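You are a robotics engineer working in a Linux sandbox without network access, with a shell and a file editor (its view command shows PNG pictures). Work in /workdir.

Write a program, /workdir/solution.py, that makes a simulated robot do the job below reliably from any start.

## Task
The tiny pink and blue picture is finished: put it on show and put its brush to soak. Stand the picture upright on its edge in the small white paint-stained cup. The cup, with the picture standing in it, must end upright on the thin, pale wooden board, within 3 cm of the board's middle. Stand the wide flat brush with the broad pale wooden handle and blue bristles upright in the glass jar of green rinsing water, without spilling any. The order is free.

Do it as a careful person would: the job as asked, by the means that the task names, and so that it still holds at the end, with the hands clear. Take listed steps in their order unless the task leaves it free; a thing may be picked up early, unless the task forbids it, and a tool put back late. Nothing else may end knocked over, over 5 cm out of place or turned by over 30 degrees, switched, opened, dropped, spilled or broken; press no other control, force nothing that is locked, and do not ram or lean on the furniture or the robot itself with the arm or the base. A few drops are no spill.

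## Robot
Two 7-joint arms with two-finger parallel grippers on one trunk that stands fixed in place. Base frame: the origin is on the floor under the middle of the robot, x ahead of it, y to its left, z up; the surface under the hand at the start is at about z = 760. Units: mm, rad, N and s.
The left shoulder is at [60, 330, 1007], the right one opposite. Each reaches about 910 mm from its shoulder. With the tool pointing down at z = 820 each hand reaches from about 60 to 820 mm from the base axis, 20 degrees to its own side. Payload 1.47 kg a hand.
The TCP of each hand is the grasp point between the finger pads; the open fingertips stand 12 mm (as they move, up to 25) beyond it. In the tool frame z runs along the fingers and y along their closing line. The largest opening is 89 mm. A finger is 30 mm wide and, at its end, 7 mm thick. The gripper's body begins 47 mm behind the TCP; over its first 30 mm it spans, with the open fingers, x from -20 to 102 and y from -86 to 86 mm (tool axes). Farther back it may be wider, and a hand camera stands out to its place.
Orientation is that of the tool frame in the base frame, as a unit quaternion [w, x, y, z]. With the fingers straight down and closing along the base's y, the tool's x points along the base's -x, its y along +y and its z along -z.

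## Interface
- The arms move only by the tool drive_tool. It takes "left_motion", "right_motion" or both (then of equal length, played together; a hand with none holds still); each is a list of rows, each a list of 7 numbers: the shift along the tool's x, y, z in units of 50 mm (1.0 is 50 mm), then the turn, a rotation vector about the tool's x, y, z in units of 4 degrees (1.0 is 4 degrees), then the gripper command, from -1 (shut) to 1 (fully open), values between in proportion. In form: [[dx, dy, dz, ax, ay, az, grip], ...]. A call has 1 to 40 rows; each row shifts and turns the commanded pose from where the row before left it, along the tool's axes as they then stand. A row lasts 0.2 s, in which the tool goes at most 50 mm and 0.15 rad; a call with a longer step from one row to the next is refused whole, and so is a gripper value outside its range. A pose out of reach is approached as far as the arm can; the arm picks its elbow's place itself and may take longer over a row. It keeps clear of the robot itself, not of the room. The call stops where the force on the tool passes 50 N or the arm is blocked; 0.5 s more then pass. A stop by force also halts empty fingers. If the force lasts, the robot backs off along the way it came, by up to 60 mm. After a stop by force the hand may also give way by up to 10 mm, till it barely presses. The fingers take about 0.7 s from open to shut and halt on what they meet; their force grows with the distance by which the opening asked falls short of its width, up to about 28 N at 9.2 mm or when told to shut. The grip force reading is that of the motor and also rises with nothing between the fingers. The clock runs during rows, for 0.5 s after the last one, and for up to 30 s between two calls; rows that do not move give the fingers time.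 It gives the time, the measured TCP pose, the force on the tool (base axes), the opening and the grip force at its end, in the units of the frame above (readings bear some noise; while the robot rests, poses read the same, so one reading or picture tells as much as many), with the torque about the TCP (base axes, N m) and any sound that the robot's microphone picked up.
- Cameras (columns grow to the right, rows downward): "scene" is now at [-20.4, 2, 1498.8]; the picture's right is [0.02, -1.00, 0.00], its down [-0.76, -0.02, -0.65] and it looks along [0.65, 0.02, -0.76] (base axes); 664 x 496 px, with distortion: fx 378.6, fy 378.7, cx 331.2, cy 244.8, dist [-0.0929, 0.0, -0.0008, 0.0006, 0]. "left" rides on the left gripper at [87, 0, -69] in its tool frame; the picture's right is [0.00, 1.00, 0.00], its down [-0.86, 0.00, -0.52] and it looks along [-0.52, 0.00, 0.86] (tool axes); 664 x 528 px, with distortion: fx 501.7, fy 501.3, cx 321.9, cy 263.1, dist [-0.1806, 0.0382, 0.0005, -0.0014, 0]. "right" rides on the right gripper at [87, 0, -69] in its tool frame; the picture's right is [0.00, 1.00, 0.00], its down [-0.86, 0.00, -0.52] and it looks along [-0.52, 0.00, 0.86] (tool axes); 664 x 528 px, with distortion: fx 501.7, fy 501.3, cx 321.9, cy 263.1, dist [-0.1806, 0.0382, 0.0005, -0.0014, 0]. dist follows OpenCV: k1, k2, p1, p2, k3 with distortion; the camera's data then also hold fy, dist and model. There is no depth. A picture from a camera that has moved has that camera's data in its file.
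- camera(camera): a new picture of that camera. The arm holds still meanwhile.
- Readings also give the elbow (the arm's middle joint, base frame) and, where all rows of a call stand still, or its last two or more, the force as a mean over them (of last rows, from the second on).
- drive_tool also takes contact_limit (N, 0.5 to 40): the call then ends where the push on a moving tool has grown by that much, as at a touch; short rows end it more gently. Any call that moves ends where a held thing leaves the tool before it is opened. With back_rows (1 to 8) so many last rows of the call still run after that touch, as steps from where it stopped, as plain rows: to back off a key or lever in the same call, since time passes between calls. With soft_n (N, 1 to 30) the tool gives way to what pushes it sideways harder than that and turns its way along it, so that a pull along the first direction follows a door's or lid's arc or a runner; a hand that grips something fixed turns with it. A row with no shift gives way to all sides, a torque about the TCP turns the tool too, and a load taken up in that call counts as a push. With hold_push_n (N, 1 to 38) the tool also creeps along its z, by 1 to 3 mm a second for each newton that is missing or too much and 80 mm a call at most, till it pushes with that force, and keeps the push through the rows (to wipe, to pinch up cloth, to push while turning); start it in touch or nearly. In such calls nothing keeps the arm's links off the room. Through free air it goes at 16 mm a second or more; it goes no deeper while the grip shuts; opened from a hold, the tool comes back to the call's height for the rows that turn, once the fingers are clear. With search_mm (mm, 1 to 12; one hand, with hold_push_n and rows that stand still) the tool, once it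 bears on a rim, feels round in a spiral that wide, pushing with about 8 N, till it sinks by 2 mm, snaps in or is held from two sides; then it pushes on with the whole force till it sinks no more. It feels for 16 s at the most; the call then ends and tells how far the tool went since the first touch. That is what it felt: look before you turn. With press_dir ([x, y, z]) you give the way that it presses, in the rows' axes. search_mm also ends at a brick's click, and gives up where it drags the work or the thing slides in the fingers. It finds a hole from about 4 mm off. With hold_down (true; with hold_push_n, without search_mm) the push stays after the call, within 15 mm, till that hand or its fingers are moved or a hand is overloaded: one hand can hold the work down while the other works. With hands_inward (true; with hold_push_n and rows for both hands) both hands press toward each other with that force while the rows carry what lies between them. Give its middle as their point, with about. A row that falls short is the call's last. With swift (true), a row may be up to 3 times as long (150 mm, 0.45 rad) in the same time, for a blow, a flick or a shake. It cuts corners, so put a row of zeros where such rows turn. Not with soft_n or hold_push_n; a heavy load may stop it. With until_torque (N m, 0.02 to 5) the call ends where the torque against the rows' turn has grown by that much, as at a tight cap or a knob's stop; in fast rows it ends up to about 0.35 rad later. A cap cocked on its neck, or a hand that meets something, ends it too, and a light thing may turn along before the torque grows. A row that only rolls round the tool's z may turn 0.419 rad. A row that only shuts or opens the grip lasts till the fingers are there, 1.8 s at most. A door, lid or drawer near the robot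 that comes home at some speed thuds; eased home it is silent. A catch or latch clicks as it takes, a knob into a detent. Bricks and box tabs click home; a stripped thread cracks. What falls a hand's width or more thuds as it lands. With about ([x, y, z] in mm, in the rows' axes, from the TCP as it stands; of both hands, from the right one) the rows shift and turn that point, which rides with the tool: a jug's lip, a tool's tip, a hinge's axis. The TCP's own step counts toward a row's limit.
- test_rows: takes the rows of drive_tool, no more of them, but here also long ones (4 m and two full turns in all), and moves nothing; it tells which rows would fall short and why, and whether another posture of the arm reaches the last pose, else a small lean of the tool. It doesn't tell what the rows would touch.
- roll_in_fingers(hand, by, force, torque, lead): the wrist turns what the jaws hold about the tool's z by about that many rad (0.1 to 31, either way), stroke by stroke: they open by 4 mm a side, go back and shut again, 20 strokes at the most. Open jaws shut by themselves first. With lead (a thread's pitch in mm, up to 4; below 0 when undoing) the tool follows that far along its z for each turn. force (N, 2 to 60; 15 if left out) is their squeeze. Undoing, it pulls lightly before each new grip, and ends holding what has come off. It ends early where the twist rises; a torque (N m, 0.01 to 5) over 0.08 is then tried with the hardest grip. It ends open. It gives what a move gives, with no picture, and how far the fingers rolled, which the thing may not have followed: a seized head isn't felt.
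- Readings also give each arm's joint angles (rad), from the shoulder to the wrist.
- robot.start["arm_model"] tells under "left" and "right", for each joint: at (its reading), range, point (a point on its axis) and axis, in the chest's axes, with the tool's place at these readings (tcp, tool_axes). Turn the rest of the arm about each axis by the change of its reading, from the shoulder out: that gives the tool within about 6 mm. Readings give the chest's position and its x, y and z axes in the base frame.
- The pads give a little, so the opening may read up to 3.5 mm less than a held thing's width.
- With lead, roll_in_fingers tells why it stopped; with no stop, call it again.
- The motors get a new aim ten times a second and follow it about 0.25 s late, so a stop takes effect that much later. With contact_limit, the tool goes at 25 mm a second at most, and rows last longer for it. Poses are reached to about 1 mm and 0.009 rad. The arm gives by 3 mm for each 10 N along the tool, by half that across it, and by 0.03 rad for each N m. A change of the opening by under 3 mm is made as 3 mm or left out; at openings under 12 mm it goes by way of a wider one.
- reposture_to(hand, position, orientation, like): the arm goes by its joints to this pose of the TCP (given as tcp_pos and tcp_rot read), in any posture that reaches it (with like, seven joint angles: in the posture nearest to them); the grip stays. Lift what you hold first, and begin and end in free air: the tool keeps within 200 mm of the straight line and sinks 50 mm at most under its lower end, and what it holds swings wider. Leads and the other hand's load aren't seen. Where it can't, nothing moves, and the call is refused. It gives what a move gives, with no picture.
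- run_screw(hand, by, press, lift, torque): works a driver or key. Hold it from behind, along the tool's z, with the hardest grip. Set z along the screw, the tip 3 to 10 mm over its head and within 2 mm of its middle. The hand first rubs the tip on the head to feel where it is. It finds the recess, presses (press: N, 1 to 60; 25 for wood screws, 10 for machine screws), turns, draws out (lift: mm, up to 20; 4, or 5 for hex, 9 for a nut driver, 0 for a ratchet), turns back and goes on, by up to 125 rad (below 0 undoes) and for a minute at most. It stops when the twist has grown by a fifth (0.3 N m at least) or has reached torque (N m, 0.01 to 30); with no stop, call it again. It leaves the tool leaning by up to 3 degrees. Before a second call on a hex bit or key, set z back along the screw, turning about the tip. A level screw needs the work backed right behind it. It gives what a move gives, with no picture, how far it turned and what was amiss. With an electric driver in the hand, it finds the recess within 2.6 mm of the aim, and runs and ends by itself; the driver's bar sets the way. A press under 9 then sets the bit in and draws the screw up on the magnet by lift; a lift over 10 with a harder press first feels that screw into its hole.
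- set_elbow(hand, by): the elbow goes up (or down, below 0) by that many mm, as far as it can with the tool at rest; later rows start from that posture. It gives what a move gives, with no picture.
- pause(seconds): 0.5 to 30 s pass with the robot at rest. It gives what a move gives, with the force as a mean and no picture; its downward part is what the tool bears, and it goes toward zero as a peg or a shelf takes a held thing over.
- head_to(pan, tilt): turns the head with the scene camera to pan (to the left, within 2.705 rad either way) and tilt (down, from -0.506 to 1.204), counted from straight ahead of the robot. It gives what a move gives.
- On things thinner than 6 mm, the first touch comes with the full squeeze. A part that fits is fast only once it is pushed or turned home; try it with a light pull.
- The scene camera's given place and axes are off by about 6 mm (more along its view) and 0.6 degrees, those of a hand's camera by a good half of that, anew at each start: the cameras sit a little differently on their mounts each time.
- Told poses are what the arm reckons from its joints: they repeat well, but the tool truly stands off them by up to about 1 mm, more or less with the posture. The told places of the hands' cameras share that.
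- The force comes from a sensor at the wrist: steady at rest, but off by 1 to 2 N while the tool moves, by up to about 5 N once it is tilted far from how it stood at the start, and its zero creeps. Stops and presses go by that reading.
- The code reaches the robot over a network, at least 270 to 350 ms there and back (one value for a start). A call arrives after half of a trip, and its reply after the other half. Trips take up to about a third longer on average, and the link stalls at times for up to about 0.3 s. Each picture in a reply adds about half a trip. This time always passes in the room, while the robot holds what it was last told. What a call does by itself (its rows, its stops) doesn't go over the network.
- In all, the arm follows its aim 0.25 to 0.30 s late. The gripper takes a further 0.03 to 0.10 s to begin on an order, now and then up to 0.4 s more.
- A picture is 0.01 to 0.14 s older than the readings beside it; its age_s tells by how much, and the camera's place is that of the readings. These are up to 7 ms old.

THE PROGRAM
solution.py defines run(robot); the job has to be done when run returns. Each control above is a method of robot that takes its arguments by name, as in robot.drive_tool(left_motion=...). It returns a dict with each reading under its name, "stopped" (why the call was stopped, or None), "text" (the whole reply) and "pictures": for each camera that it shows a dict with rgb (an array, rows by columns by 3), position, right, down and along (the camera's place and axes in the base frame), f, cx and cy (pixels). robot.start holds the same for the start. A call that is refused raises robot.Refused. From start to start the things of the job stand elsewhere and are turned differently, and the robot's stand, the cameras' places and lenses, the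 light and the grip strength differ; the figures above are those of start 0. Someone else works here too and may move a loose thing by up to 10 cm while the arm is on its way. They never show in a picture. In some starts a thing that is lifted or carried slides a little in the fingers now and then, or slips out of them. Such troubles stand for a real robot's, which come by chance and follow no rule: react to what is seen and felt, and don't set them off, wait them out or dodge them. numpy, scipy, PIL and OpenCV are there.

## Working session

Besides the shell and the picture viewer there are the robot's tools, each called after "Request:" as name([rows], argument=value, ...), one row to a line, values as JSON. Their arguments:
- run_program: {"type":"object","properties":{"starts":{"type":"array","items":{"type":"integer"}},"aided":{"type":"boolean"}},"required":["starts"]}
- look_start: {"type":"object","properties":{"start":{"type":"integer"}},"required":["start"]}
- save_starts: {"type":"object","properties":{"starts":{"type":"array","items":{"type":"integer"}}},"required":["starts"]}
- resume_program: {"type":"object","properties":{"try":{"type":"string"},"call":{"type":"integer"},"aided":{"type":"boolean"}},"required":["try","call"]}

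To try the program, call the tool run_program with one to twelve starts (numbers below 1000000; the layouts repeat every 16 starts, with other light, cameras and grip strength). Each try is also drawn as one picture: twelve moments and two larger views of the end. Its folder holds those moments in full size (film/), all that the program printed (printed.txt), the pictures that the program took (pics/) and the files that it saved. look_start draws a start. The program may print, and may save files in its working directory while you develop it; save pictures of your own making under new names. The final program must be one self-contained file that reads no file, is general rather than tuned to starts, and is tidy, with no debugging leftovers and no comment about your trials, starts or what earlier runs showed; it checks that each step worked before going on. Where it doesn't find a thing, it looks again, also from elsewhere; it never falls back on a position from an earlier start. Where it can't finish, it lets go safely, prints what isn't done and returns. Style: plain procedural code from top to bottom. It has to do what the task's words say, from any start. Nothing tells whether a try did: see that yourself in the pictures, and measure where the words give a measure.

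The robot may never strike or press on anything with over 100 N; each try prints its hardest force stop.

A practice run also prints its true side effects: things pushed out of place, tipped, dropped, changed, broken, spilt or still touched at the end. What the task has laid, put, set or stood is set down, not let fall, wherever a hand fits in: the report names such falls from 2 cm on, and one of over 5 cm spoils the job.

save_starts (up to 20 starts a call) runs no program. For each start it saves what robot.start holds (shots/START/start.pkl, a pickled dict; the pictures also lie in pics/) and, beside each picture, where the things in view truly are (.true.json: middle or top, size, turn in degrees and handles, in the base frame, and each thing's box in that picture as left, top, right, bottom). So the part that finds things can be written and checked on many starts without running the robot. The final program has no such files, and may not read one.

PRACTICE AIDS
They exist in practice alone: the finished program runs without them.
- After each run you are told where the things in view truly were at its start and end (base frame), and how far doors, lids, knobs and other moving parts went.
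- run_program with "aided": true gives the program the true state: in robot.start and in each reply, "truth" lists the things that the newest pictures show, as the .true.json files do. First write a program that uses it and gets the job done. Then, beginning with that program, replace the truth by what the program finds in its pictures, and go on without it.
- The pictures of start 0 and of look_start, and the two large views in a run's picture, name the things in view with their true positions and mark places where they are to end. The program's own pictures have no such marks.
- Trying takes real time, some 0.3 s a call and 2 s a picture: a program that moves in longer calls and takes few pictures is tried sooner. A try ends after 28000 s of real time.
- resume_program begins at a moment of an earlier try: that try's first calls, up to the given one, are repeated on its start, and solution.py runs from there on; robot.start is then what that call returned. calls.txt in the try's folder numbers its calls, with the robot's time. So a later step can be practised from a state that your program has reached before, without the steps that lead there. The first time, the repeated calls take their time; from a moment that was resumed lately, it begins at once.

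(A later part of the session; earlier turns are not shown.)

View /workdir/dev/m1.png

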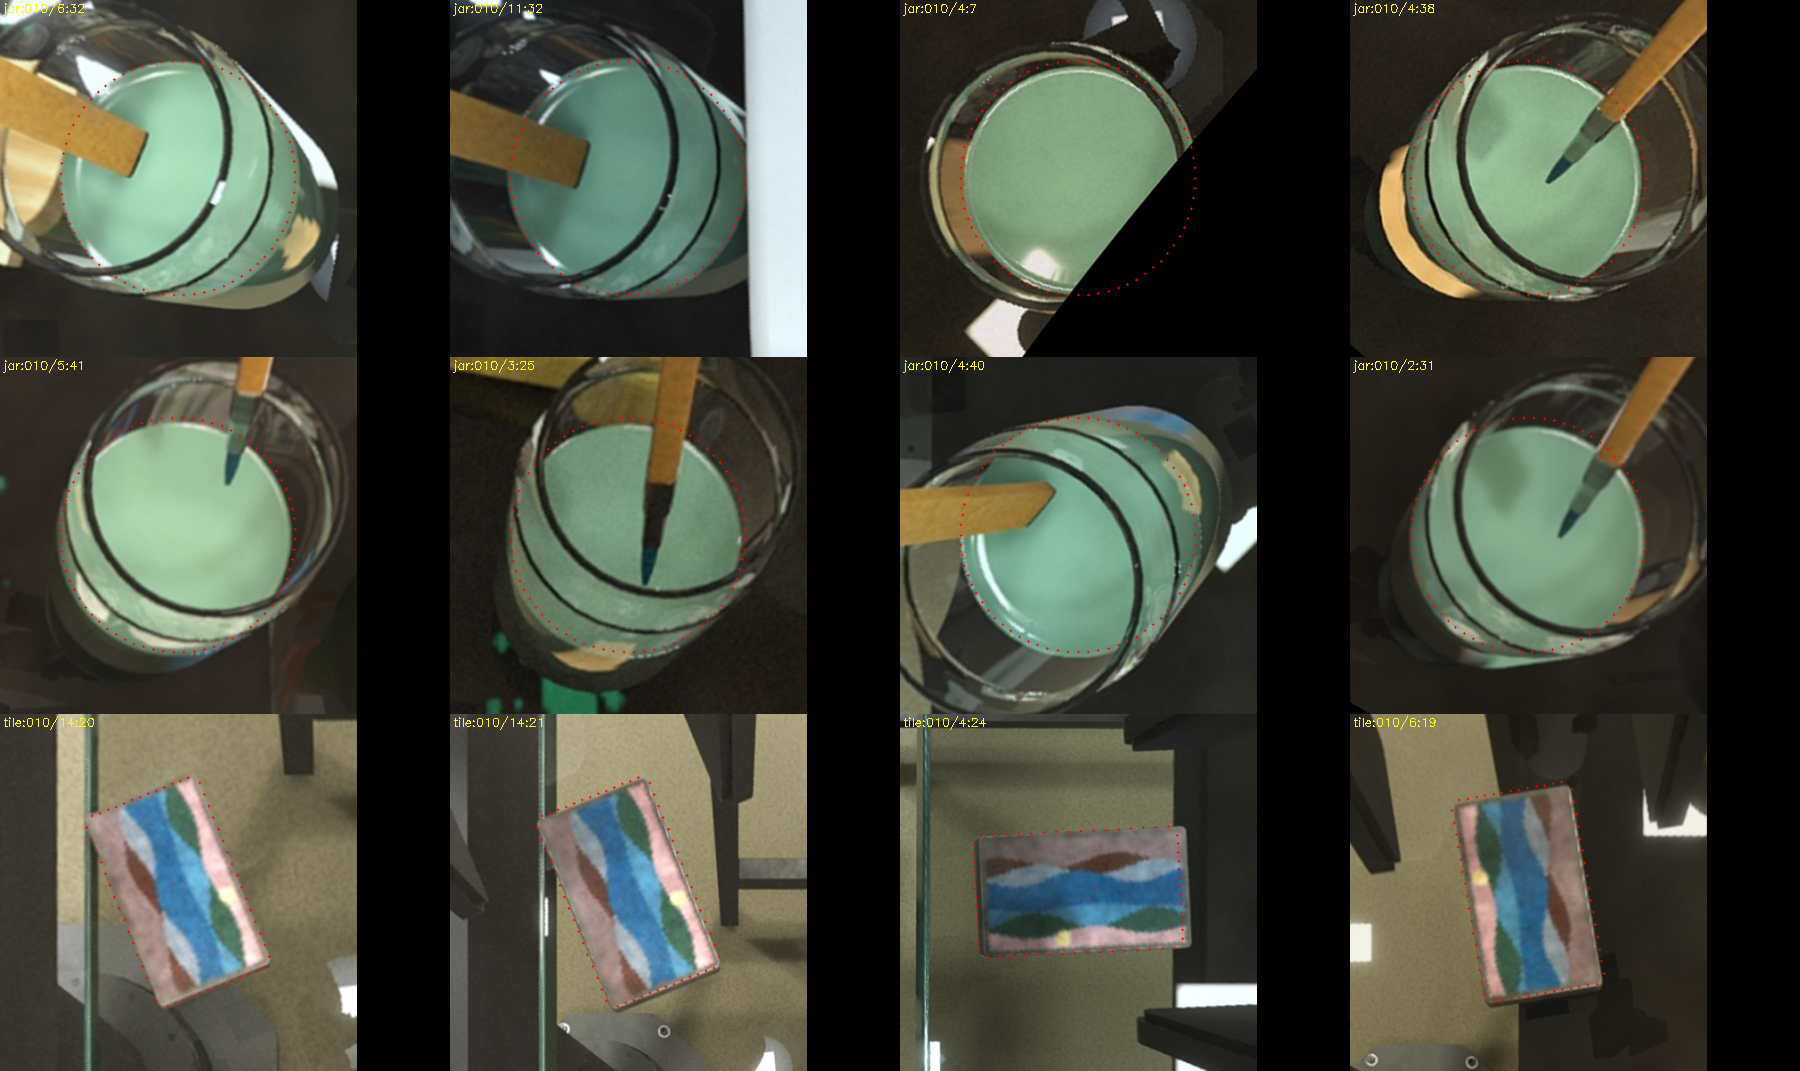

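```bash
cd /workdir/dev; ls; cat mk.sh; cat part1.py
```

```text
c_brush.png
c_cup.png
c_jar.png
c_tile.png
colors.py
common.py
core.py
core_t.py
crops.py
ev1.pkl
ev1.py
ev2.py
ev3.py
ev4.py
footer.py
kin.py
m1.png
m1.py
m2.png
m2.py
m3.png
m4.png
m5.png
mk.sh
motion.py
part1.py
part2.py
part3.py
plan_ev.py
pv.py
rv.py
scenes0.png
scenes1.png
scenes2.png
scenes3.png
show.sh
summ.py
truth.py
variants.txt
vision.py
#!/bin/bash
cd /workdir/dev
cat part1.py part2.py part3.py > core.py
if [ "$1" = final ]; then cp core.py ../solution.py; else cat core.py footer.py $1 > ../solution.py; fi
python -c "import ast;ast.parse(open('/workdir/solution.py').read())" && wc -l core.py
"""Stand the picture tile in the cup, the cup on the board, and the brush in the jar.

The cup goes to the board first. The tile and the brush lie flat, so one hand picks each of them up
from above and tilts it, and the other hand takes it by its upper end and lowers it into its vessel.
Lengths are in mm and angles in rad. The pose of a thing is (x, y, height of its top face, yaw).
"""
from types import SimpleNamespace

import cv2
import numpy as np
from scipy import ndimage
from scipy.spatial.transform import Rotation

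TABLE = 760.0
DOWN = np.array([0.0, 0.0, -1.0])
SIDE = {"left": 1.0, "right": -1.0}
OTHER = {"left": "right", "right": "left"}

# How each thing looks: the size and height of the face that is sought (for the jar, its water), the
# depth and taper of the wall under that face, the picture channel in which its outline stands out,
# the yaws to try in degrees, and its colour patches as (colour, range along it, range to each side).
LOOKS = {
    "tile": dict(size=(69, 41), top=4, wall=(0, 1), edge="value", yaws=range(0, 180, 6),
                 patches=[("blue", (-28, 28), (0, 3)), ("pink", (-28, 28), (14, 17))]),
    "brush": dict(size=(148, 16), top=6, wall=(0, 1), edge="value", yaws=range(0, 360, 3),
                  patches=[("wood", (-68, 18), (0, 3)), ("white", (30, 48), (0, 3)), ("blue", (59, 69), (0, 3))]),
    "board": dict(size=(120, 80), top=9, wall=(9, 1), edge="warmth", yaws=range(0, 180, 4),
                  patches=[("wood", (-54, 54), (12, 34))]),
    "cup": dict(size=(64.5,), top=60, wall=(60, 0.7), edge="paleness", yaws=[0],
                patches=[("white", (-20, 20), (7, 20))]),
    "jar": dict(size=(79,), top=56, wall=(0, 1), edge="green", yaws=[0],
                patches=[("water", (-25, 25), (8, 25))]),
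}
CELL = 2.0
CLEAR, FAINT = 0.4, 0.2  # match scores: enough to find a thing, and to follow one already found

# How the flat things are held: their measures, how far from the middle the first hand grips, how
# much of the upper end the second hand takes, and the lean at which they are left in their vessel.
FLAT = {
    "tile": dict(length=68, width=41, thick=4, grip_at=12, overlap=20, lean=0.0),
    "brush": dict(length=148, width=16, thick=6, grip_at=5, overlap=30, lean=0.19),
}
# The vessels' rim and inner floor, counted from the face that is sought.
VESSELS = {"cup": dict(rim=0, floor=-56), "jar": dict(rim=49, floor=-51)}
GOALS = {"cup": "board", "tile": "cup", "brush": "jar"}

SHOULDER = {"left": (60.0, 330.0), "right": (60.0, -330.0)}
HOVER = 955.0  # at this height a hand and what it carries flat pass over everything
HANDOVER = (410.0, 0.0, 945.0)
SEARCH_SPOTS = [(x, y) for x in (450, 300, 600) for y in (0, 180, -180)]
CUP_OPENING, CUP_WIDTH, CUP_SQUEEZE = 80.0, 61.5, 57.0
CUP_CARRY = 845.0  # the cup is carried low, round the jar
TRIES = 6


class Setback(Exception):
    """A step did not work out; the job goes on from a new look at the table."""


# ---------------------------------------------------------------- geometry

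def wrap(angle):
    return (angle + np.pi) % (2 * np.pi) - np.pi


def heading(yaw):
    return np.array([np.cos(yaw), np.sin(yaw), 0.0])


def spin(yaw):
    return np.array([[np.cos(yaw), -np.sin(yaw)], [np.sin(yaw), np.cos(yaw)]])


def at_height(xy, z):
    """One point or many, put at height z."""
    xy = np.asarray(xy, float)[..., :2]
    return np.concatenate([xy, np.full_like(xy[..., :1], z)], -1)


def apart(a, b):
    return np.hypot(a[0] - b[0], a[1] - b[1])


def turn(rotation_vector):
    return Rotation.from_rotvec(rotation_vector).as_matrix()


def turn_between(a, b):
    return Rotation.from_matrix(a.T @ b).as_rotvec()


def axes(x, z):
    return np.column_stack([x, np.cross(z, x), z])


def tool_axes(yaw, lean=(0.0, 0.0, 0.0)):
    """A tool that points down with its camera side toward yaw, then leaned by a rotation vector."""
    return turn(lean) @ axes(heading(yaw), DOWN)


def yaw_and_lean(rot):
    normal = np.cross(DOWN, rot[:, 2])
    lean = normal / np.sinc(np.arccos(np.clip(DOWN @ rot[:, 2], -1, 1)) / np.pi)
    x = turn(-lean) @ rot[:, 0]
    return np.arctan2(x[1], x[0]), lean


def bearing(hand, point):
    return np.arctan2(point[1] - SHOULDER[hand][1], point[0] - SHOULDER[hand][0])


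def fingertip(opening):
    """How far the fingertips stand beyond the TCP."""
    return np.interp(opening, [0, 16, 40, 56, 72, 89], [24.6, 24.8, 23.7, 21.4, 17.6, 12.0])


def beside(name, pose, points):
    """Level distance of points from a thing's outline; below zero inside it."""
    half = np.array(LOOKS[name]["size"]) / 2
    local = (np.asarray(points)[..., :2] - pose[:2]) @ spin(pose[3])
    if len(half) == 1:
        return np.linalg.norm(local, axis=-1) - half[0]
    excess = abs(local) - half
    return np.linalg.norm(np.maximum(excess, 0), axis=-1) + np.minimum(excess.max(-1), 0)


# ---------------------------------------------------------------- pictures

def ramp(x, zero, one):
    return np.clip((x - zero) / (one - zero), 0, 1)


def add_channels(pic):
    """Add the edge channels and a map from 0 to 1 for each colour; glare may hide a glossy colour."""
    r, g, b = cv2.split(cv2.GaussianBlur(pic["rgb"].astype(np.float32), (0, 0), 0.6))
    value, least = np.maximum(np.maximum(r, g), b), np.minimum(np.minimum(r, g), b)
    red, blue = np.log((r + 5) / (g + 5)), np.log((b + 5) / (g + 5))
    glare = 0.5 * ramp(least, 170, 230)
    return dict(
        pic, value=value, paleness=2 * least - value, warmth=r - b, green=g,
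        wood=ramp(r - b, 28, 50) * ramp(red, -0.06, 0.0) * ramp(blue, -0.12, -0.22),
        blue=np.maximum(glare, ramp(b - r, 4, 16) * ramp(blue, -0.08, 0.0)),
        pink=np.maximum(glare, ramp(red, 0.0, 0.08) * ramp(blue, -0.26, -0.16) * ramp(r, 40, 60)),
        water=np.maximum(glare, ramp(red, -0.05, -0.13) * ramp(red, -0.55, -0.42) * ramp(blue, -0.4, -0.3)
                         * ramp(blue, 0.0, -0.07) * ramp(g, 45, 70)),
        white=ramp(least, 35, 55) * ramp(abs(red), 0.2, 0.12) * ramp(blue, -0.32, -0.22))


def sample(pic, channel, points, outside=0.0):
    """A channel's values where the camera sees a two-dimensional array of points."""
    rays = points - pic["position"]
    depth = np.maximum(rays @ pic["along"], 1.0)
    x, y = rays @ pic["right"] / depth, rays @ pic["down"] / depth
    k1, k2, p1, p2, k3 = pic["dist"]
    r2 = np.minimum(x * x + y * y, 2.0)
    gain = 1 + r2 * (k1 + r2 * (k2 + r2 * k3))
    u = pic["cx"] + pic["f"] * (x * gain + 2 * p1 * x * y + p2 * (r2 + 2 * x * x))
    v = pic["cy"] + pic["fy"] * (y * gain + p1 * (r2 + 2 * y * y) + 2 * p2 * x * y)
    return cv2.remap(pic[channel], u.astype(np.float32), v.astype(np.float32), cv2.INTER_LINEAR, borderValue=outside)


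def outline(name):
    """Points round a thing's top face, from its middle, and their outward normals."""
    half = np.array(LOOKS[name]["size"]) / 2
    if len(half) == 1:
        normals = np.array([heading(a)[:2] for a in np.radians(range(0, 360, 5))])
        return half * normals, normals
    points, normals = [], []
    for normal in np.array([(1.0, 0.0), (0.0, 1.0), (-1.0, 0.0), (0.0, -1.0)]):
        extent = half @ abs(normal[::-1]) - 3
        for t in np.linspace(-extent, extent, 10 + int(extent / 5)):
            points.append(normal * half + t * normal[::-1])
            normals.append(normal)
    return np.array(points), np.array(normals)


def rough_matches(pic, name, centre, span):
    """The few best poses within span of centre by colours and outline, each with its colour score."""
    looks = LOOKS[name]
    n = int((span + np.linalg.norm(looks["size"]) / 2) / CELL) + 3
    shifts = np.dstack(np.mgrid[-n:n + 1, -n:n + 1]) * CELL
    grid = at_height(shifts + centre[:2], centre[2])
    patches = [(sample(pic, colour, grid),
                np.array([(u, side * v) for u in np.linspace(*along, 6) for v in across for side in (1, -1)]))
               for colour, along, across in looks["patches"]]
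    slope = np.nan_to_num(np.gradient(cv2.GaussianBlur(sample(pic, looks["edge"], grid, np.nan), (5, 5), 0.9)))
    slope /= np.hypot(*slope) + 3
    likely = cv2.blur(patches[0][0], (int(min(looks["size"]) / CELL),) * 2) > 0.15
    cells = np.flatnonzero(likely & (abs(shifts).max(2) <= span))
    rim, normals = outline(name)

    def under(image, xy, yaw):
        return image.take(cells[:, None] + np.rint(xy @ spin(yaw).T / CELL).astype(int) @ (2 * n + 1, 1))

    best = np.zeros((3, likely.size))
    for yaw in np.radians(looks["yaws"]):
        colour = np.prod([under(image, xy, yaw).mean(1) for image, xy in patches], 0)
        edge = -sum(under(slope[k], rim, yaw) @ (normals @ spin(yaw)[k]) for k in (0, 1)) / len(rim)
        better = colour * edge > best[0, cells]
        best[:, cells[better]] = np.array([colour * edge, colour, np.full(len(cells), yaw)])[:, better]
    score = best[0].reshape(likely.shape)
    peaks = np.flatnonzero((score == ndimage.maximum_filter(score, 9)) & (score > 0.03))
    return [(np.r_[grid.reshape(-1, 3)[i], best[2, i]], best[1, i]) for i in peaks[np.argsort(-best[0, peaks])][:8]]


def fit_outline(pic, name, guess):
    """Fit a thing's silhouette to the picture's edges; gives its pose and the share of it that fits."""
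    looks, eye, pose = LOOKS[name], pic["position"], np.array(guess, float)
    depth, taper = looks["wall"]
    pixel = np.linalg.norm(pose[:3] - eye) / pic["f"]
    near = max(1.3, pixel)
    stiffness = np.array([0.02, 0.02, pic.get('stiff') or (0.3 * pixel) ** 2, 50.0])
    for window in (6, 4, 3, 3):
        arms, normals = (a @ spin(pose[3]).T for a in outline(name))
        height = eye[2] - pose[2]
        top = pose[:2] + arms
        foot = eye[:2] + (pose[:2] + taper * arms - eye[:2]) * height / (height + depth)
        wall_shows = ((foot - top) * normals).sum(1, keepdims=True) > 0
        points = np.where(wall_shows, foot, top)

        offsets = np.arange(-window - 2 * pixel, window + 2 * pixel, max(0.3, pixel / 2))
        lines = points[:, None] + offsets[:, None] * normals[:, None]
        tangents = (normals @ spin(np.pi / 2).T)[:, None]
        profiles = np.mean([sample(pic, looks["edge"], at_height(lines + t * tangents, pose[2]), np.nan)
                            for t in (-1, 0, 1)], 0)
        if looks.get("bridge"):
            profiles = ndimage.grey_closing(profiles, (1, 1 + int(looks["bridge"] / (offsets[1] - offsets[0]))))
        fall = np.nan_to_num(-ndimage.gaussian_filter1d(profiles, 1.5, axis=1, order=1, mode="nearest"))
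        steepest = fall.argmax(1)
        strong = (fall.max(1) > 2.5) & (steepest > 0) & (steepest < len(offsets) - 1)

        effect = np.c_[normals, ((points - eye[:2]) * normals).sum(1) / height, -(arms * tangents[:, 0]).sum(1)]
        effect *= np.where(wall_shows, height / (height + depth), 1)
        change = np.zeros(4)
        for slack in (4, 2, 1, 1, 0.7):
            miss = offsets[steepest] - effect @ change
            weighted = effect.T * strong / (1 + (miss / (slack * near)) ** 2) ** 2
            change = np.linalg.solve(weighted @ effect + np.diag(stiffness),
                                     weighted @ offsets[steepest] + stiffness * (guess - pose))
        pose += change
    return pose, np.mean(strong & (abs(miss) < near))


def find(pic, name, centre, span):
    """The best pose of a thing whose top is at about centre's height, and a score from 0 to 1."""
    best = (None, 0.0)
    for guess, colour in rough_matches(pic, name, np.asarray(centre, float), span):
        pose, fit = fit_outline(pic, name, guess)
        if colour * fit ** 2 > best[1]:
            best = (pose, colour * fit ** 2)
    return best
```

```bash
cd /workdir/dev; cat part2.py
```

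```text
# ---------------------------------------------------------------- motion

def measured(job, hand):
    w, x, y, z = job.readings[hand + "_tcp_rot"]
    return np.array(job.readings[hand + "_tcp_pos"], float), Rotation.from_quat([x, y, z, w]).as_matrix()


def check_grip(job, hand):
    """Raise if the fingers have lost what they held."""
    if hand in job.grips:
        name, width = job.grips[hand]
        if abs(job.readings[hand + "_width"] - width) > 2.5:
            del job.grips[hand]
            raise Setback(f"the {name} has slipped in the {hand} hand")


def drive(job, hand, point, rot, step=40.0, **options):
    """Drive straight toward a pose, never swinging the camera past the shoulder; tells if it got there."""
    point = np.asarray(point, float)
    start, start_rot = job.aim[hand]
    (yaw0, lean0), (yaw1, lean1) = yaw_and_lean(start_rot), yaw_and_lean(rot)
    wound = bearing(hand, start) + SIDE[hand] * job.readings[hand + "_joint angles"][6]
    yaw0 = wound + wrap(yaw0 - wound)
    yaw1 = bearing(hand, point) + wrap(yaw1 - bearing(hand, point))
    count = 1 + int(max(np.linalg.norm(point - start) / step, (abs(yaw1 - yaw0) + np.linalg.norm(lean1 - lean0)) / 0.14))
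    poses = [(start + t * (point - start), tool_axes(yaw0 + t * (yaw1 - yaw0), lean0 + t * (lean1 - lean0)))
             for t in np.linspace(0, 1, count + 1)]
    rows = np.array([[*(rot_a.T @ (b - a) / 50), *(np.degrees(turn_between(rot_a, rot_b)) / 4),
                      job.opening[hand] / 44.5 - 1] for (a, rot_a), (b, rot_b) in zip(poses, poses[1:])])
    for first in range(0, count, 40):
        job.readings = job.robot.drive_tool(**{hand + "_motion": rows[first:first + 40].tolist()}, **options)
        if job.readings["stopped"]:
            break
    now, now_rot = measured(job, hand)
    shift, twist = now - point, turn_between(rot, now_rot)
    arrived = not job.readings["stopped"] and np.linalg.norm(shift) < 3.5 and np.linalg.norm(twist) < 0.04
    # Rows count from the commanded pose, which the readings give only with noise.
    job.aim[hand] = (point + shift / 2, rot @ turn(twist / 2)) if arrived else (now, now_rot)
    check_grip(job, hand)
    return arrived


def move(job, hand, point, rot, step=40.0):
    """Go through free air, and make sure of having arrived."""
    if not drive(job, hand, point, rot, step):
        if job.readings["stopped"] or not drive(job, hand, point, rot, step):
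            raise Setback(f"the {hand} hand did not get to {np.round(point)}")


def feel(job, hand, point, rot, step, force, leeway=0.0):
    """Creep toward a pose; tells if it touched, which it may only within leeway of the pose."""
    for _ in range(2):
        if drive(job, hand, point, rot, step, contact_limit=force):
            return False
        if job.readings["stopped"] and np.linalg.norm(job.aim[hand][0] - point) < leeway:
            return True
    raise Setback(f"the {hand} hand was stopped early at {np.round(job.aim[hand][0])}")


def set_fingers(job, hand, opening):
    job.opening[hand] = opening
    job.readings = job.robot.drive_tool(**{hand + "_motion": [[0, 0, 0, 0, 0, 0, opening / 44.5 - 1]]})
    return job.readings[hand + "_width"]


def grip(job, hand, name, width, squeeze=0.0):
    """Close the fingers toward squeeze; they have to come to rest at the thing's width."""
    opening = job.opening[hand]
    if abs(set_fingers(job, hand, squeeze) - width) > 2.5:
        set_fingers(job, hand, opening)
        raise Setback(f"the {hand} hand did not get hold of the {name}")
    job.grips[hand] = (name, width)


def release(job, hand, opening):
    job.grips.pop(hand, None)
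    if set_fingers(job, hand, opening) < opening - 4:
        set_fingers(job, hand, opening)


def back_off(job, hand, distance):
    point, rot = job.aim[hand]
    move(job, hand, point - distance * rot[:, 2], rot, 15)


def rise(job, hand, height=HOVER):
    point, rot = job.aim[hand]
    if point[2] < height - 5:
        drive(job, hand, at_height(point, height), rot, 20)


def park(job, hand):
    """Take a hand to its own side, out of the other's way and out of the head's view."""
    spot = np.array([300.0, 520.0 * SIDE[hand], 1020.0])
    point, rot = job.aim[hand]
    if apart(point, spot) > 20:
        rise(job, hand)
        swing = np.clip(wrap(yaw_and_lean(rot)[0] - bearing(hand, point)), -1.5, 1.5)
        drive(job, hand, spot, tool_axes(bearing(hand, spot) + swing))


# ---------------------------------------------------------------- looking

def look(job, camera):
    pic = job.robot.camera(camera=camera)["pictures"][camera]
    pic = dict(pic, **{key: np.array(pic[key], float) for key in ("position", "right", "down", "along")})
    if camera in job.camera_shift:
        pic["position"] += measured(job, camera)[1] @ job.camera_shift[camera]
    return add_channels(pic)


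def resting_height(job, name, point):
    """The height of a thing's top where it rests at point, on the table or on the board."""
    on_board = name != "board" and "board" in job.at and beside("board", job.at["board"], point) < 0
    return TABLE + LOOKS[name]["top"] + on_board * LOOKS["board"]["top"]


def spot(job, pic, name, centre, span, least):
    """The pose of a resting thing within span of centre, or None if no match scores least.
    The tile looks the same from both ends, so it keeps the yaw nearer to its last one."""
    pose, score = find(pic, name, at_height(centre, resting_height(job, name, centre)), span)
    if pose is not None and resting_height(job, name, pose) != resting_height(job, name, centre):
        pose, score = find(pic, name, at_height(pose, resting_height(job, name, pose)), 20)
    if score < least:
        return None
    if name == "tile" and name in job.at:
        pose[3] = job.at[name][3] + wrap(2 * (pose[3] - job.at[name][3])) / 2
    return pose


def view_from(job, hand, point, rot, height=HOVER):
    """Go over a point, as near as the arm gets, and take a picture."""
    park(job, OTHER[hand])
    rise(job, hand, min(height, HOVER))
    drive(job, hand, at_height(point, height), rot)
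    return look(job, hand)


def close_look(job, hand, name, rot, height=HOVER, least=CLEAR):
    """Measure a thing from above, changing the viewpoint if glare hides it or it is off centre."""
    for shift in ((25, 0, 0), (25, 0, 0), (0, 55, 0), (0, -55, 0), (-30, 0, 0)):
        before = job.at[name]
        point = before[:3] + rot @ np.subtract(shift, (0, 0, height - before[2]))
        pose = spot(job, view_from(job, hand, point, rot, height), name, before, 130, least)
        if pose is not None:
            job.at[name] = pose
            if apart(pose, before) < 25:
                return pose
    raise Setback(f"the {name} is not where it was seen")


def confirm(job, hand, name):
    """Make sure from where the hand is that a thing is still in its place, and give that place."""
    pose = spot(job, look(job, hand), name, job.at[name], 40, FAINT)
    if pose is None or apart(pose, job.at[name]) > 10:
        raise Setback(f"the {name} is no longer in its place")
    return pose


def nearer_hand(point):
    return min(SIDE, key=lambda hand: apart(point, SHOULDER[hand]))


def seek(job, name):
    """Find a thing with the hand cameras: first where it was last seen, then all over the table."""
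    for point in ([job.at[name]] if name in job.at else []) + SEARCH_SPOTS:
        hand = nearer_hand(point)
        rot = tool_axes(bearing(hand, point))
        pose = spot(job, view_from(job, hand, at_height(point, 0) + 25 * rot[:, 0], rot, 1020), name, point, 180, FAINT)
        if pose is not None:
            job.at[name] = pose
            hand = nearer_hand(pose)
            try:
                close_look(job, hand, name, tool_axes(bearing(hand, pose)))
                job.seen.add(name)
                return
            except Setback:
                del job.at[name]
    raise Setback(f"the {name} is nowhere to be seen")


def need(job, *names):
    for name in names:
        if name not in job.seen:
            seek(job, name)


def calibrate(job, hand):
    """Find how the hand's camera sits off its given place, by seeing one thing from three sides."""
    for name in sorted(job.seen & {"cup", "board", "brush"}, key=lambda n: abs(apart(job.at[n], SHOULDER[hand]) - 450)):
        terms, errors = [], []
        for swing in np.array([2.1, 0.0, -2.1]) * np.copysign(1, SIDE[hand] * job.readings[hand + "_joint angles"][6]):
            before = job.at[name]
            rot = tool_axes(bearing(hand, before) + swing)
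            pose = spot(job, view_from(job, hand, before[:3] + 25 * rot[:, 0], rot), name, before, 50, CLEAR)
            if pose is not None:
                terms.append(np.c_[-measured(job, hand)[1], np.eye(3, 2)])
                errors.append(pose[:3] - (0, 0, resting_height(job, name, pose)))
        if len(terms) >= 2:
            solution = np.linalg.lstsq(np.vstack(terms), np.hstack(errors), rcond=None)[0]
            if abs(np.vstack(terms) @ solution - np.hstack(errors)).max() < 3.5 and np.linalg.norm(solution[:3]) < 16:
                job.camera_shift[hand] = solution[:3]
                return


def survey(job):
    """Clear the view and look over the whole table with the head camera."""
    for hand in SIDE:
        park(job, hand)
    pic = look(job, "scene")
    job.seen = set()
    for name in ("board", "cup", "jar", "tile", "brush"):
        pose = spot(job, pic, name, (480, 40), 360, CLEAR)
        if pose is None and name in job.at:
            pose = spot(job, pic, name, job.at[name], 16, FAINT)
        if pose is not None:
            job.seen.add(name)
            if name not in job.at or apart(pose, job.at[name]) > 25:
                job.at[name] = pose
    for hand in SIDE:
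        if hand not in job.camera_shift:
            calibrate(job, hand)


# ---------------------------------------------------------------- choosing hand and way

def hand_shape(opening):
    """Corner points of the fingers, their links, the gripper's body and the camera, in the tool frame."""
    finger, link = opening / 2 + 12, 51 + 0.39 * opening
    corners = [(15, opening / 2 + 8, fingertip(opening)), (0, opening / 2 + 8, fingertip(opening)), (15, finger, -20),
               (10, (finger + link) / 2, -33), (10, link, -45), (22, 52, -47), (22, 0, -47), (35, 52, -130)]
    camera = [(110, 0, -75), (90, 13, -62), (90, -13, -62), (60, 0, -100)]
    return np.array([(i * x, j * y, z) for x, y, z in corners for i in (1, -1) for j in (1, -1)] + camera)


def summit(job, name):
    """The height of a thing together with what may stand in it."""
    inside = [FLAT[n]["length"] + VESSELS[name]["floor"] for n in job.stood if GOALS[n] == name]
    return job.at[name][2] + max([VESSELS[name]["rim"] if name in VESSELS else 0] + inside)


def clearance(job, points, skip):
    """The least gap between points and the things not in skip. Behind far things there may be tall clutter."""
    gaps = [np.maximum(beside(name, pose, points) - 2, points[:, 2] - summit(job, name)).min()
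            for name, pose in job.at.items() if name not in skip]
    back = max([640] + [job.at[name][0] + 50 for name in skip])
    return min(gaps + [25, 12 + (back - points[:, 0].max()) / 2])


def ease(hand, point, yaw=None):
    """Zero or less: how well an arm reaches a point, with its camera side toward yaw."""
    distance = apart(point, SHOULDER[hand])
    swing = 0 if yaw is None else abs(np.degrees(wrap(yaw - bearing(hand, point))))
    return -0.005 * distance + 0.1 * min(0, 620 - distance) + 2 * min(0, 680 - distance) + 3 * min(0, 162 - swing)


def plan_cup(job):
    """The hand, its camera's swing from the arm's bearing, and the point by way of which the cup goes."""
    cup, board = job.at["cup"][:3], job.at["board"][:3]
    shape = np.vstack([hand_shape(CUP_OPENING), [33 * heading(a) for a in np.radians(range(0, 360, 45))]])
    plans = []
    for hand in SIDE:
        for swing in np.radians(range(-160, 161, 10)):
            for detour in (0, -80, 80, -160, 160):
                via = (cup + board) / 2 + detour * heading(np.arctan2(*(board - cup)[1::-1]) + np.pi / 2)
                way = [cup - (0, 0, 2), *at_height(np.linspace([cup, via], [via, board], 6).reshape(-1, 3), CUP_CARRY),
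                       board + (0, 0, 58)]
                points = np.vstack([p + shape @ tool_axes(bearing(hand, p) + swing).T for p in way])
                merit = clearance(job, points, ["cup", "board"]) + sum(ease(hand, p) for p in (cup, via, board))
                plans.append((merit - 0.02 * abs(detour) - 0.5 * abs(swing), hand, swing, via))
    return max(plans, key=lambda plan: plan[0])[1:]


def flat_grip(name, pose, end, facing):
    """The TCP's place and yaw to grip a flat thing. end and facing are 1 or -1: the end that is to
    go down first, and whether the camera is on the side of that end."""
    toward = end * heading(pose[3])
    return pose[:3] + FLAT[name]["grip_at"] * toward, np.arctan2(facing * toward[1], facing * toward[0])


def plan_flat(job, name):
    """The hand that picks a flat thing up, and the end and facing of its grip."""
    opening = FLAT[name]["width"] + 16
    plans = []
    for hand in SIDE:
        for end in (1, -1) if name == "tile" else (1,):
            for facing in (1, -1):
                point, yaw = flat_grip(name, job.at[name], end, facing)
                points = at_height(point, TABLE + fingertip(opening)) + hand_shape(opening) @ tool_axes(yaw).T
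                merit = clearance(job, points, [name]) + ease(hand, point, yaw) + ease(OTHER[hand], job.at[GOALS[name]])
                plans.append((merit + 4 * facing, hand, end, facing))
    return max(plans, key=lambda plan: plan[0])[1:]
```

```bash
cd /workdir/dev; cat part3.py; cat footer.py
```

```text
# ---------------------------------------------------------------- steps

def move_cup(job):
    """Carry the cup to the middle of the board and set it down."""
    need(job, "cup", "board", "jar")
    planned = job.at["cup"]
    hand, swing, via = plan_cup(job)

    def rot_at(point):
        return tool_axes(bearing(hand, point) + swing)

    job.opening[hand] = CUP_OPENING
    close_look(job, hand, "board", rot_at(job.at["board"]))
    cup = close_look(job, hand, "cup", rot_at(planned))
    if apart(cup, planned) > 25:
        raise Setback("the cup has been moved")
    rim, rot = resting_height(job, "cup", cup), rot_at(cup)
    move(job, hand, at_height(cup, rim + 80), rot)
    feel(job, hand, at_height(cup, rim + 24), rot, 5, 3)
    cup = confirm(job, hand, "cup")
    feel(job, hand, at_height(cup, rim - 2), rot, 4, 3)
    grip(job, hand, "cup", CUP_WIDTH, CUP_SQUEEZE)

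    job.load = SimpleNamespace(name="cup", hand=hand, origin=job.aim[hand], way=[])
    for point in (cup, via, job.at["board"]):
        job.load.way.append((at_height(point, CUP_CARRY), rot_at(point)))
        move(job, hand, *job.load.way[-1], 15)
    board = confirm(job, hand, "board")
    if not feel(job, hand, at_height(board, resting_height(job, "cup", board) - 7), rot_at(board), 1.5, 2.5, 25):
        raise Setback("the cup did not meet the board")
    release(job, hand, CUP_OPENING)
    job.load = None
    job.at["cup"] = np.r_[board[:2], resting_height(job, "cup", board), 0.0]
    rise(job, hand)


def pick_flat(job, name):
    """Pinch a flat thing by its long edges with the fingertips just off the table, and lift it."""
    planned, width = job.at[name], FLAT[name]["width"]
    hand, end, facing = plan_flat(job, name)
    job.opening[hand] = opening = width + 16
    pose = close_look(job, hand, name, tool_axes(flat_grip(name, planned, end, facing)[1]))
    if apart(pose, planned) > 25 or abs(wrap(pose[3] - planned[3])) > 0.25:
        raise Setback(f"the {name} has been moved")
    point, yaw = flat_grip(name, pose, end, facing)
    ground = resting_height(job, name, pose) - LOOKS[name]["top"]
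    move(job, hand, at_height(point, HOVER - 30), tool_axes(yaw))
    move(job, hand, at_height(point, ground + 70), tool_axes(yaw), 20)
    point, yaw = flat_grip(name, confirm(job, hand, name), end, facing)
    rot = tool_axes(yaw)
    feel(job, hand, at_height(point, ground + 36), rot, 5, 3)
    if not feel(job, hand, at_height(point, ground + fingertip(opening) - 4), rot, 1.5, 2.5, 7.5):
        raise Setback(f"the fingers did not meet the table beside the {name}")
    move(job, hand, at_height(point, job.aim[hand][0][2] + fingertip(width) - fingertip(opening) + 0.3), rot)
    grip(job, hand, name, width)

    del job.at[name]
    job.load = SimpleNamespace(name=name, hand=hand, origin=job.aim[hand], way=[(at_height(point, HOVER), rot)],
                               facing=facing)
    move(job, hand, *job.load.way[0], 15)


def hand_over(job, giver):
    """Pass the flat thing on. The hand that picked it up holds it by its edges, tilted by 45 degrees;
    the other comes along it from above and holds its upper end by the faces."""
    name, first, taker = job.load.name, job.load.hand, OTHER[giver]
    flat = FLAT[name]
    along, across = np.array([[0, SIDE[first], -1], [0, -SIDE[first], -1]]) / np.sqrt(2)
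    by_edges = np.add(HANDOVER, (0, 20 * SIDE[first], 0))
    by_faces = (by_edges + (fingertip(flat["width"]) + 0.3 - flat["thick"] / 2) * across
                + (flat["overlap"] - fingertip(0) - flat["length"] / 2 - flat["grip_at"]) * along)
    holds = {first: (by_edges, axes(job.load.facing * along, across), flat["width"]),
             OTHER[first]: (by_faces, axes(heading(0), along), flat["thick"])}

    move(job, giver, *holds[giver][:2], 20)
    point, rot, width = holds[taker]
    job.opening[taker] = width + 26
    move(job, taker, point - 60 * rot[:, 2], rot)
    feel(job, taker, point, rot, 5, 3)
    grip(job, taker, name, width)
    release(job, giver, holds[giver][2] + 20)
    back_off(job, giver, 70)
    park(job, giver)


def lower_into(job, hand, name):
    """Lower the thing that hangs from a hand into its vessel until it stands on the floor, and let go."""
    flat, vessel = FLAT[name], GOALS[name]
    length = flat["length"] - flat["overlap"] + fingertip(0)
    height = max(summit(job, n) for n in job.at) + 18 + length
    rise(job, hand, height)
    outward = bearing(hand, job.at[vessel])
    rot = tool_axes(outward - SIDE[hand] * np.pi / 2, flat["lean"] * np.cross(DOWN, heading(outward)))
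    pose = close_look(job, hand, vessel, rot, height, FAINT)
    rim, floor = (resting_height(job, vessel, pose) + VESSELS[vessel][level] for level in ("rim", "floor"))

    def tip_at(point, z):
        return at_height(point, z) - length * rot[:, 2]

    move(job, hand, tip_at(pose, height - length), rot, 20)
    feel(job, hand, tip_at(pose, rim + 18), rot, 5, 3)
    pose = confirm(job, hand, vessel)
    move(job, hand, tip_at(pose, rim + 18), rot)
    feel(job, hand, tip_at(pose, rim - 12), rot, 4, 2.5)
    confirm(job, hand, vessel)
    foot = pose[:3] - 45 * flat["lean"] * heading(outward)
    if not feel(job, hand, tip_at(foot, floor - 12), rot, 1.5, 1.5, rim - floor - 10):
        raise Setback(f"the {name} did not meet the floor of the {vessel}")
    release(job, hand, 16)
    job.load = None
    job.stood.add(name)
    back_off(job, hand, 50)


def place(job, name):
    if name == "cup":
        move_cup(job)
    else:
        need(job, name, GOALS[name])
        pick_flat(job, name)
        hand_over(job, job.load.hand)
        lower_into(job, OTHER[job.load.hand], name)


def holds_something(job, hand):
    return job.opening[hand] in (0, CUP_SQUEEZE) and job.readings[hand + "_width"] > job.opening[hand] + 2


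def put_back(job):
    """Set the load down where it was picked up."""
    hand = job.load.hand
    if holds_something(job, OTHER[hand]):
        rise(job, OTHER[hand], max(summit(job, n) for n in job.at) + 18 + FLAT[job.load.name]["length"])
        hand_over(job, OTHER[hand])
    elif holds_something(job, hand):
        park(job, OTHER[hand])
    else:
        return
    for point, rot in reversed(job.load.way):
        move(job, hand, point, rot, 15)
    point, rot = job.load.origin
    feel(job, hand, point + (0, 0, 15), rot, 5, 3, 15)
    feel(job, hand, point - (0, 0, 4), rot, 1.5, 2.5, 35)
    release(job, hand, job.readings[hand + "_width"] + 16)


def let_go(job):
    """Empty the hands without dropping anything; failing all else, set the load down where it is."""
    try:
        if job.load:
            put_back(job)
    except Setback as setback:
        print("Setback:", setback)
    job.load, job.grips = None, {}
    for hand in SIDE:
        if holds_something(job, hand):
            point, rot = job.aim[hand]
            drive(job, hand, at_height(point, TABLE + 15), rot, 3, contact_limit=2.5)
            release(job, hand, job.readings[hand + "_width"] + 16)


# ---------------------------------------------------------------- checks

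def cup_on_board(job):
    need(job, "cup", "board")
    if apart(job.at["cup"], job.at["board"]) > 45:
        return False
    hand = nearer_hand(job.at["board"])
    rot = tool_axes(bearing(hand, job.at["board"]))
    return apart(close_look(job, hand, "cup", rot, least=FAINT), close_look(job, hand, "board", rot, least=FAINT)) < 18


def stands_inside(job, name):
    """Tell if the tile's blue or the brush's handle shows in the mouth of its vessel, from any side."""
    vessel, colour = GOALS[name], LOOKS[name]["patches"][0][0]
    if name not in job.seen:
        need(job, vessel)
        hand = nearer_hand(job.at[vessel])
        for swing in (0.0, 1.0, -1.0, -2.4):
            rot = tool_axes(bearing(hand, job.at[vessel]) + SIDE[hand] * swing)
            pic = view_from(job, hand, job.at[vessel][:3] + 30 * rot[:, 0], rot, 985)
            pose = spot(job, pic, vessel, job.at[vessel], 40, FAINT)
            if pose is not None:
                disc = np.array([[r * heading(a) for r in range(2, 29)] for a in np.radians(range(0, 360, 4))])
                mouth = disc + pose[:3] + (0, 0, VESSELS[vessel]["rim"])
                if np.mean(sample(pic, colour, mouth) > 0.7) > 0.03:
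                    job.stood.add(name)
                    return True
    job.stood.discard(name)
    return False


def achieve(job, name):
    """Look whether a thing is where it belongs, and take it there until it is; tells if it is."""
    while True:
        try:
            survey(job)
            if cup_on_board(job) if name == "cup" else stands_inside(job, name):
                return True
            if job.tries[name] >= TRIES:
                return False
            job.tries[name] += 1
            place(job, name)
        except (Setback, job.robot.Refused) as setback:
            print("Setback:", setback)
            let_go(job)
            job.setbacks[name] += 1
            if job.setbacks[name] > TRIES:
                return False


def run(robot):
    job = SimpleNamespace(
        robot=robot, readings=robot.start, opening=dict.fromkeys(SIDE, 88.0),
        camera_shift={},  # per hand: where its camera truly sits, from its given place
        grips={},         # per hand: what it grips, and at what width
        load=None,        # the thing on its way: who picked it up, where, and the way back there
        at={},            # the poses of the things, as last seen
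        seen=set(),       # the things seen since the last survey
        stood=set(),      # the things that stand in their vessel
        tries=dict.fromkeys(GOALS, 0), setbacks=dict.fromkeys(GOALS, 0))
    job.aim = {hand: measured(job, hand) for hand in SIDE}
    robot.head_to(pan=0.0, tilt=0.95)

    # A later step may undo an earlier one, so go round until a whole round has had nothing to do.
    tries_before = None
    while tries_before != job.tries:
        tries_before = dict(job.tries)
        undone = [name for name in GOALS if not achieve(job, name)]

    for hand in SIDE:
        park(job, hand)
    for name in undone:
        print(f"Not done: the {name} does not stand {'on' if name == 'cup' else 'in'} the {GOALS[name]}.")
    if not undone:
        print("Done: the picture stands in the cup on the board, and the brush in the jar.")


# ================= development harness =================
import json as _json, traceback as _tb, sys as _sys
_LOG = open('log.txt', 'w'); _PICS = []
_N = {'tile':'acrylic picture tile','cup':'white mixing cup','board':'birch plaque','brush':'flat wash brush','jar':'rinsing jar'}
_T = {}; _calls = [0]; _print = print
def _log(*a): _LOG.write(' '.join(map(str, a)) + '\n'); _LOG.flush()
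def print(*a): _log('!!', *a); _print(*a)
def _r(a, n=1): return np.round(np.asarray(a, float), n).tolist()
def _stack():
    f = _sys._getframe(2); out = []
    while f and f.f_code.co_name != '_run':
        if not f.f_code.co_name.startswith(('_', '<')) and f.f_code.co_name not in ('achieve', 'place', 'drive', 'look', 'run', 'view_from'): out.append(f.f_code.co_name)
        f = f.f_back
    return '/'.join(out[::-1])
def _truth(r):
    T = {k: t for k, n in _N.items() for t in (r.get('truth') or []) if t['name'] == n}
    for k, t in T.items():
        o = _T.get(k)
        if o is None or np.linalg.norm(np.subtract(o['centre'], t['centre'])) > 1.5 or o.get('tilt') != t.get('tilt'):
            _log('      truth', k, t['centre'], 'tilt', t.get('tilt'), 'yaw', t.get('yaw'))
        _T[k] = t
    return T
class _Proxy:
    def __init__(s, robot): s.r = robot; s.start = robot.start; s.Refused = robot.Refused; s.last = robot.start
    def head_to(s, **k): _calls[0] += 1; return s.r.head_to(**k)
    def drive_tool(s, **k):
        r = s.last = s.r.drive_tool(**k); _calls[0] += 1
        h = 'left' if 'left_motion' in k else 'right'
        st = r['stopped'] or ''
        if 'changed by as much' in st: st = 'TOUCH'
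        _log(_calls[0], r['clock'], _stack(), h[0].upper(), r[h + '_tcp_pos'], 'w', r[h + '_width'], r[h + '_grip_force'], 'F', r[h + '_contact_force'], 'q7', r[h + '_joint angles'][6], st, ('SOUND ' + str(r.get('sound'))) if r.get('sound') else '')
        return r
    def camera(s, camera):
        r = s.r.camera(camera=camera); _calls[0] += 1
        tag = _stack(); _log(_calls[0], '  PIC', len(_PICS), camera, tag)
        T = _truth(r)
        _PICS.append(dict(cam=camera, tag=tag, truth=T, tcp=[s.last.get(camera + '_tcp_pos'), s.last.get(camera + '_tcp_rot')], pos=_r(r['pictures'][camera]['position'])))
        _json.dump(_PICS, open('log.json', 'w'))
        return r
_find = find
def find(pic, name, centre, span):
    pose, score = _find(pic, name, centre, span)
    t = _PICS[-1]['truth'].get(name); e = ''
    if t and pose is not None: e = 'err %s' % _r(pose[:3] - [*t['centre'][:2], t['foot_top_z'][0] + LOOKS[name]['top']])
    _log('      find', name, 'score %.2f' % score, None if pose is None else _r(pose[:3]) + [round(float(np.degrees(pose[3])))], e)
    return pose, score
_sample = sample
def sample(pic, channel, points, outside=0.0):
    v = _sample(pic, channel, points, outside)
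    if _sys._getframe(1).f_code.co_name == 'stands_inside': _log('      share', channel, round(float(np.mean(v > 0.7)), 3))
    return v
def _logged(f):
    def _g(job, *a):
        r = f(job, *a); _log('      ' + f.__name__, a, r if r is not None else job.camera_shift); return r
    return _g
plan_cup, plan_flat, calibrate = _logged(plan_cup), _logged(plan_flat), _logged(calibrate)
_core_run = run
def _run(robot):
    try: _core_run(_Proxy(robot))
    except Exception: _log(_tb.format_exc()); raise
run = _run
```

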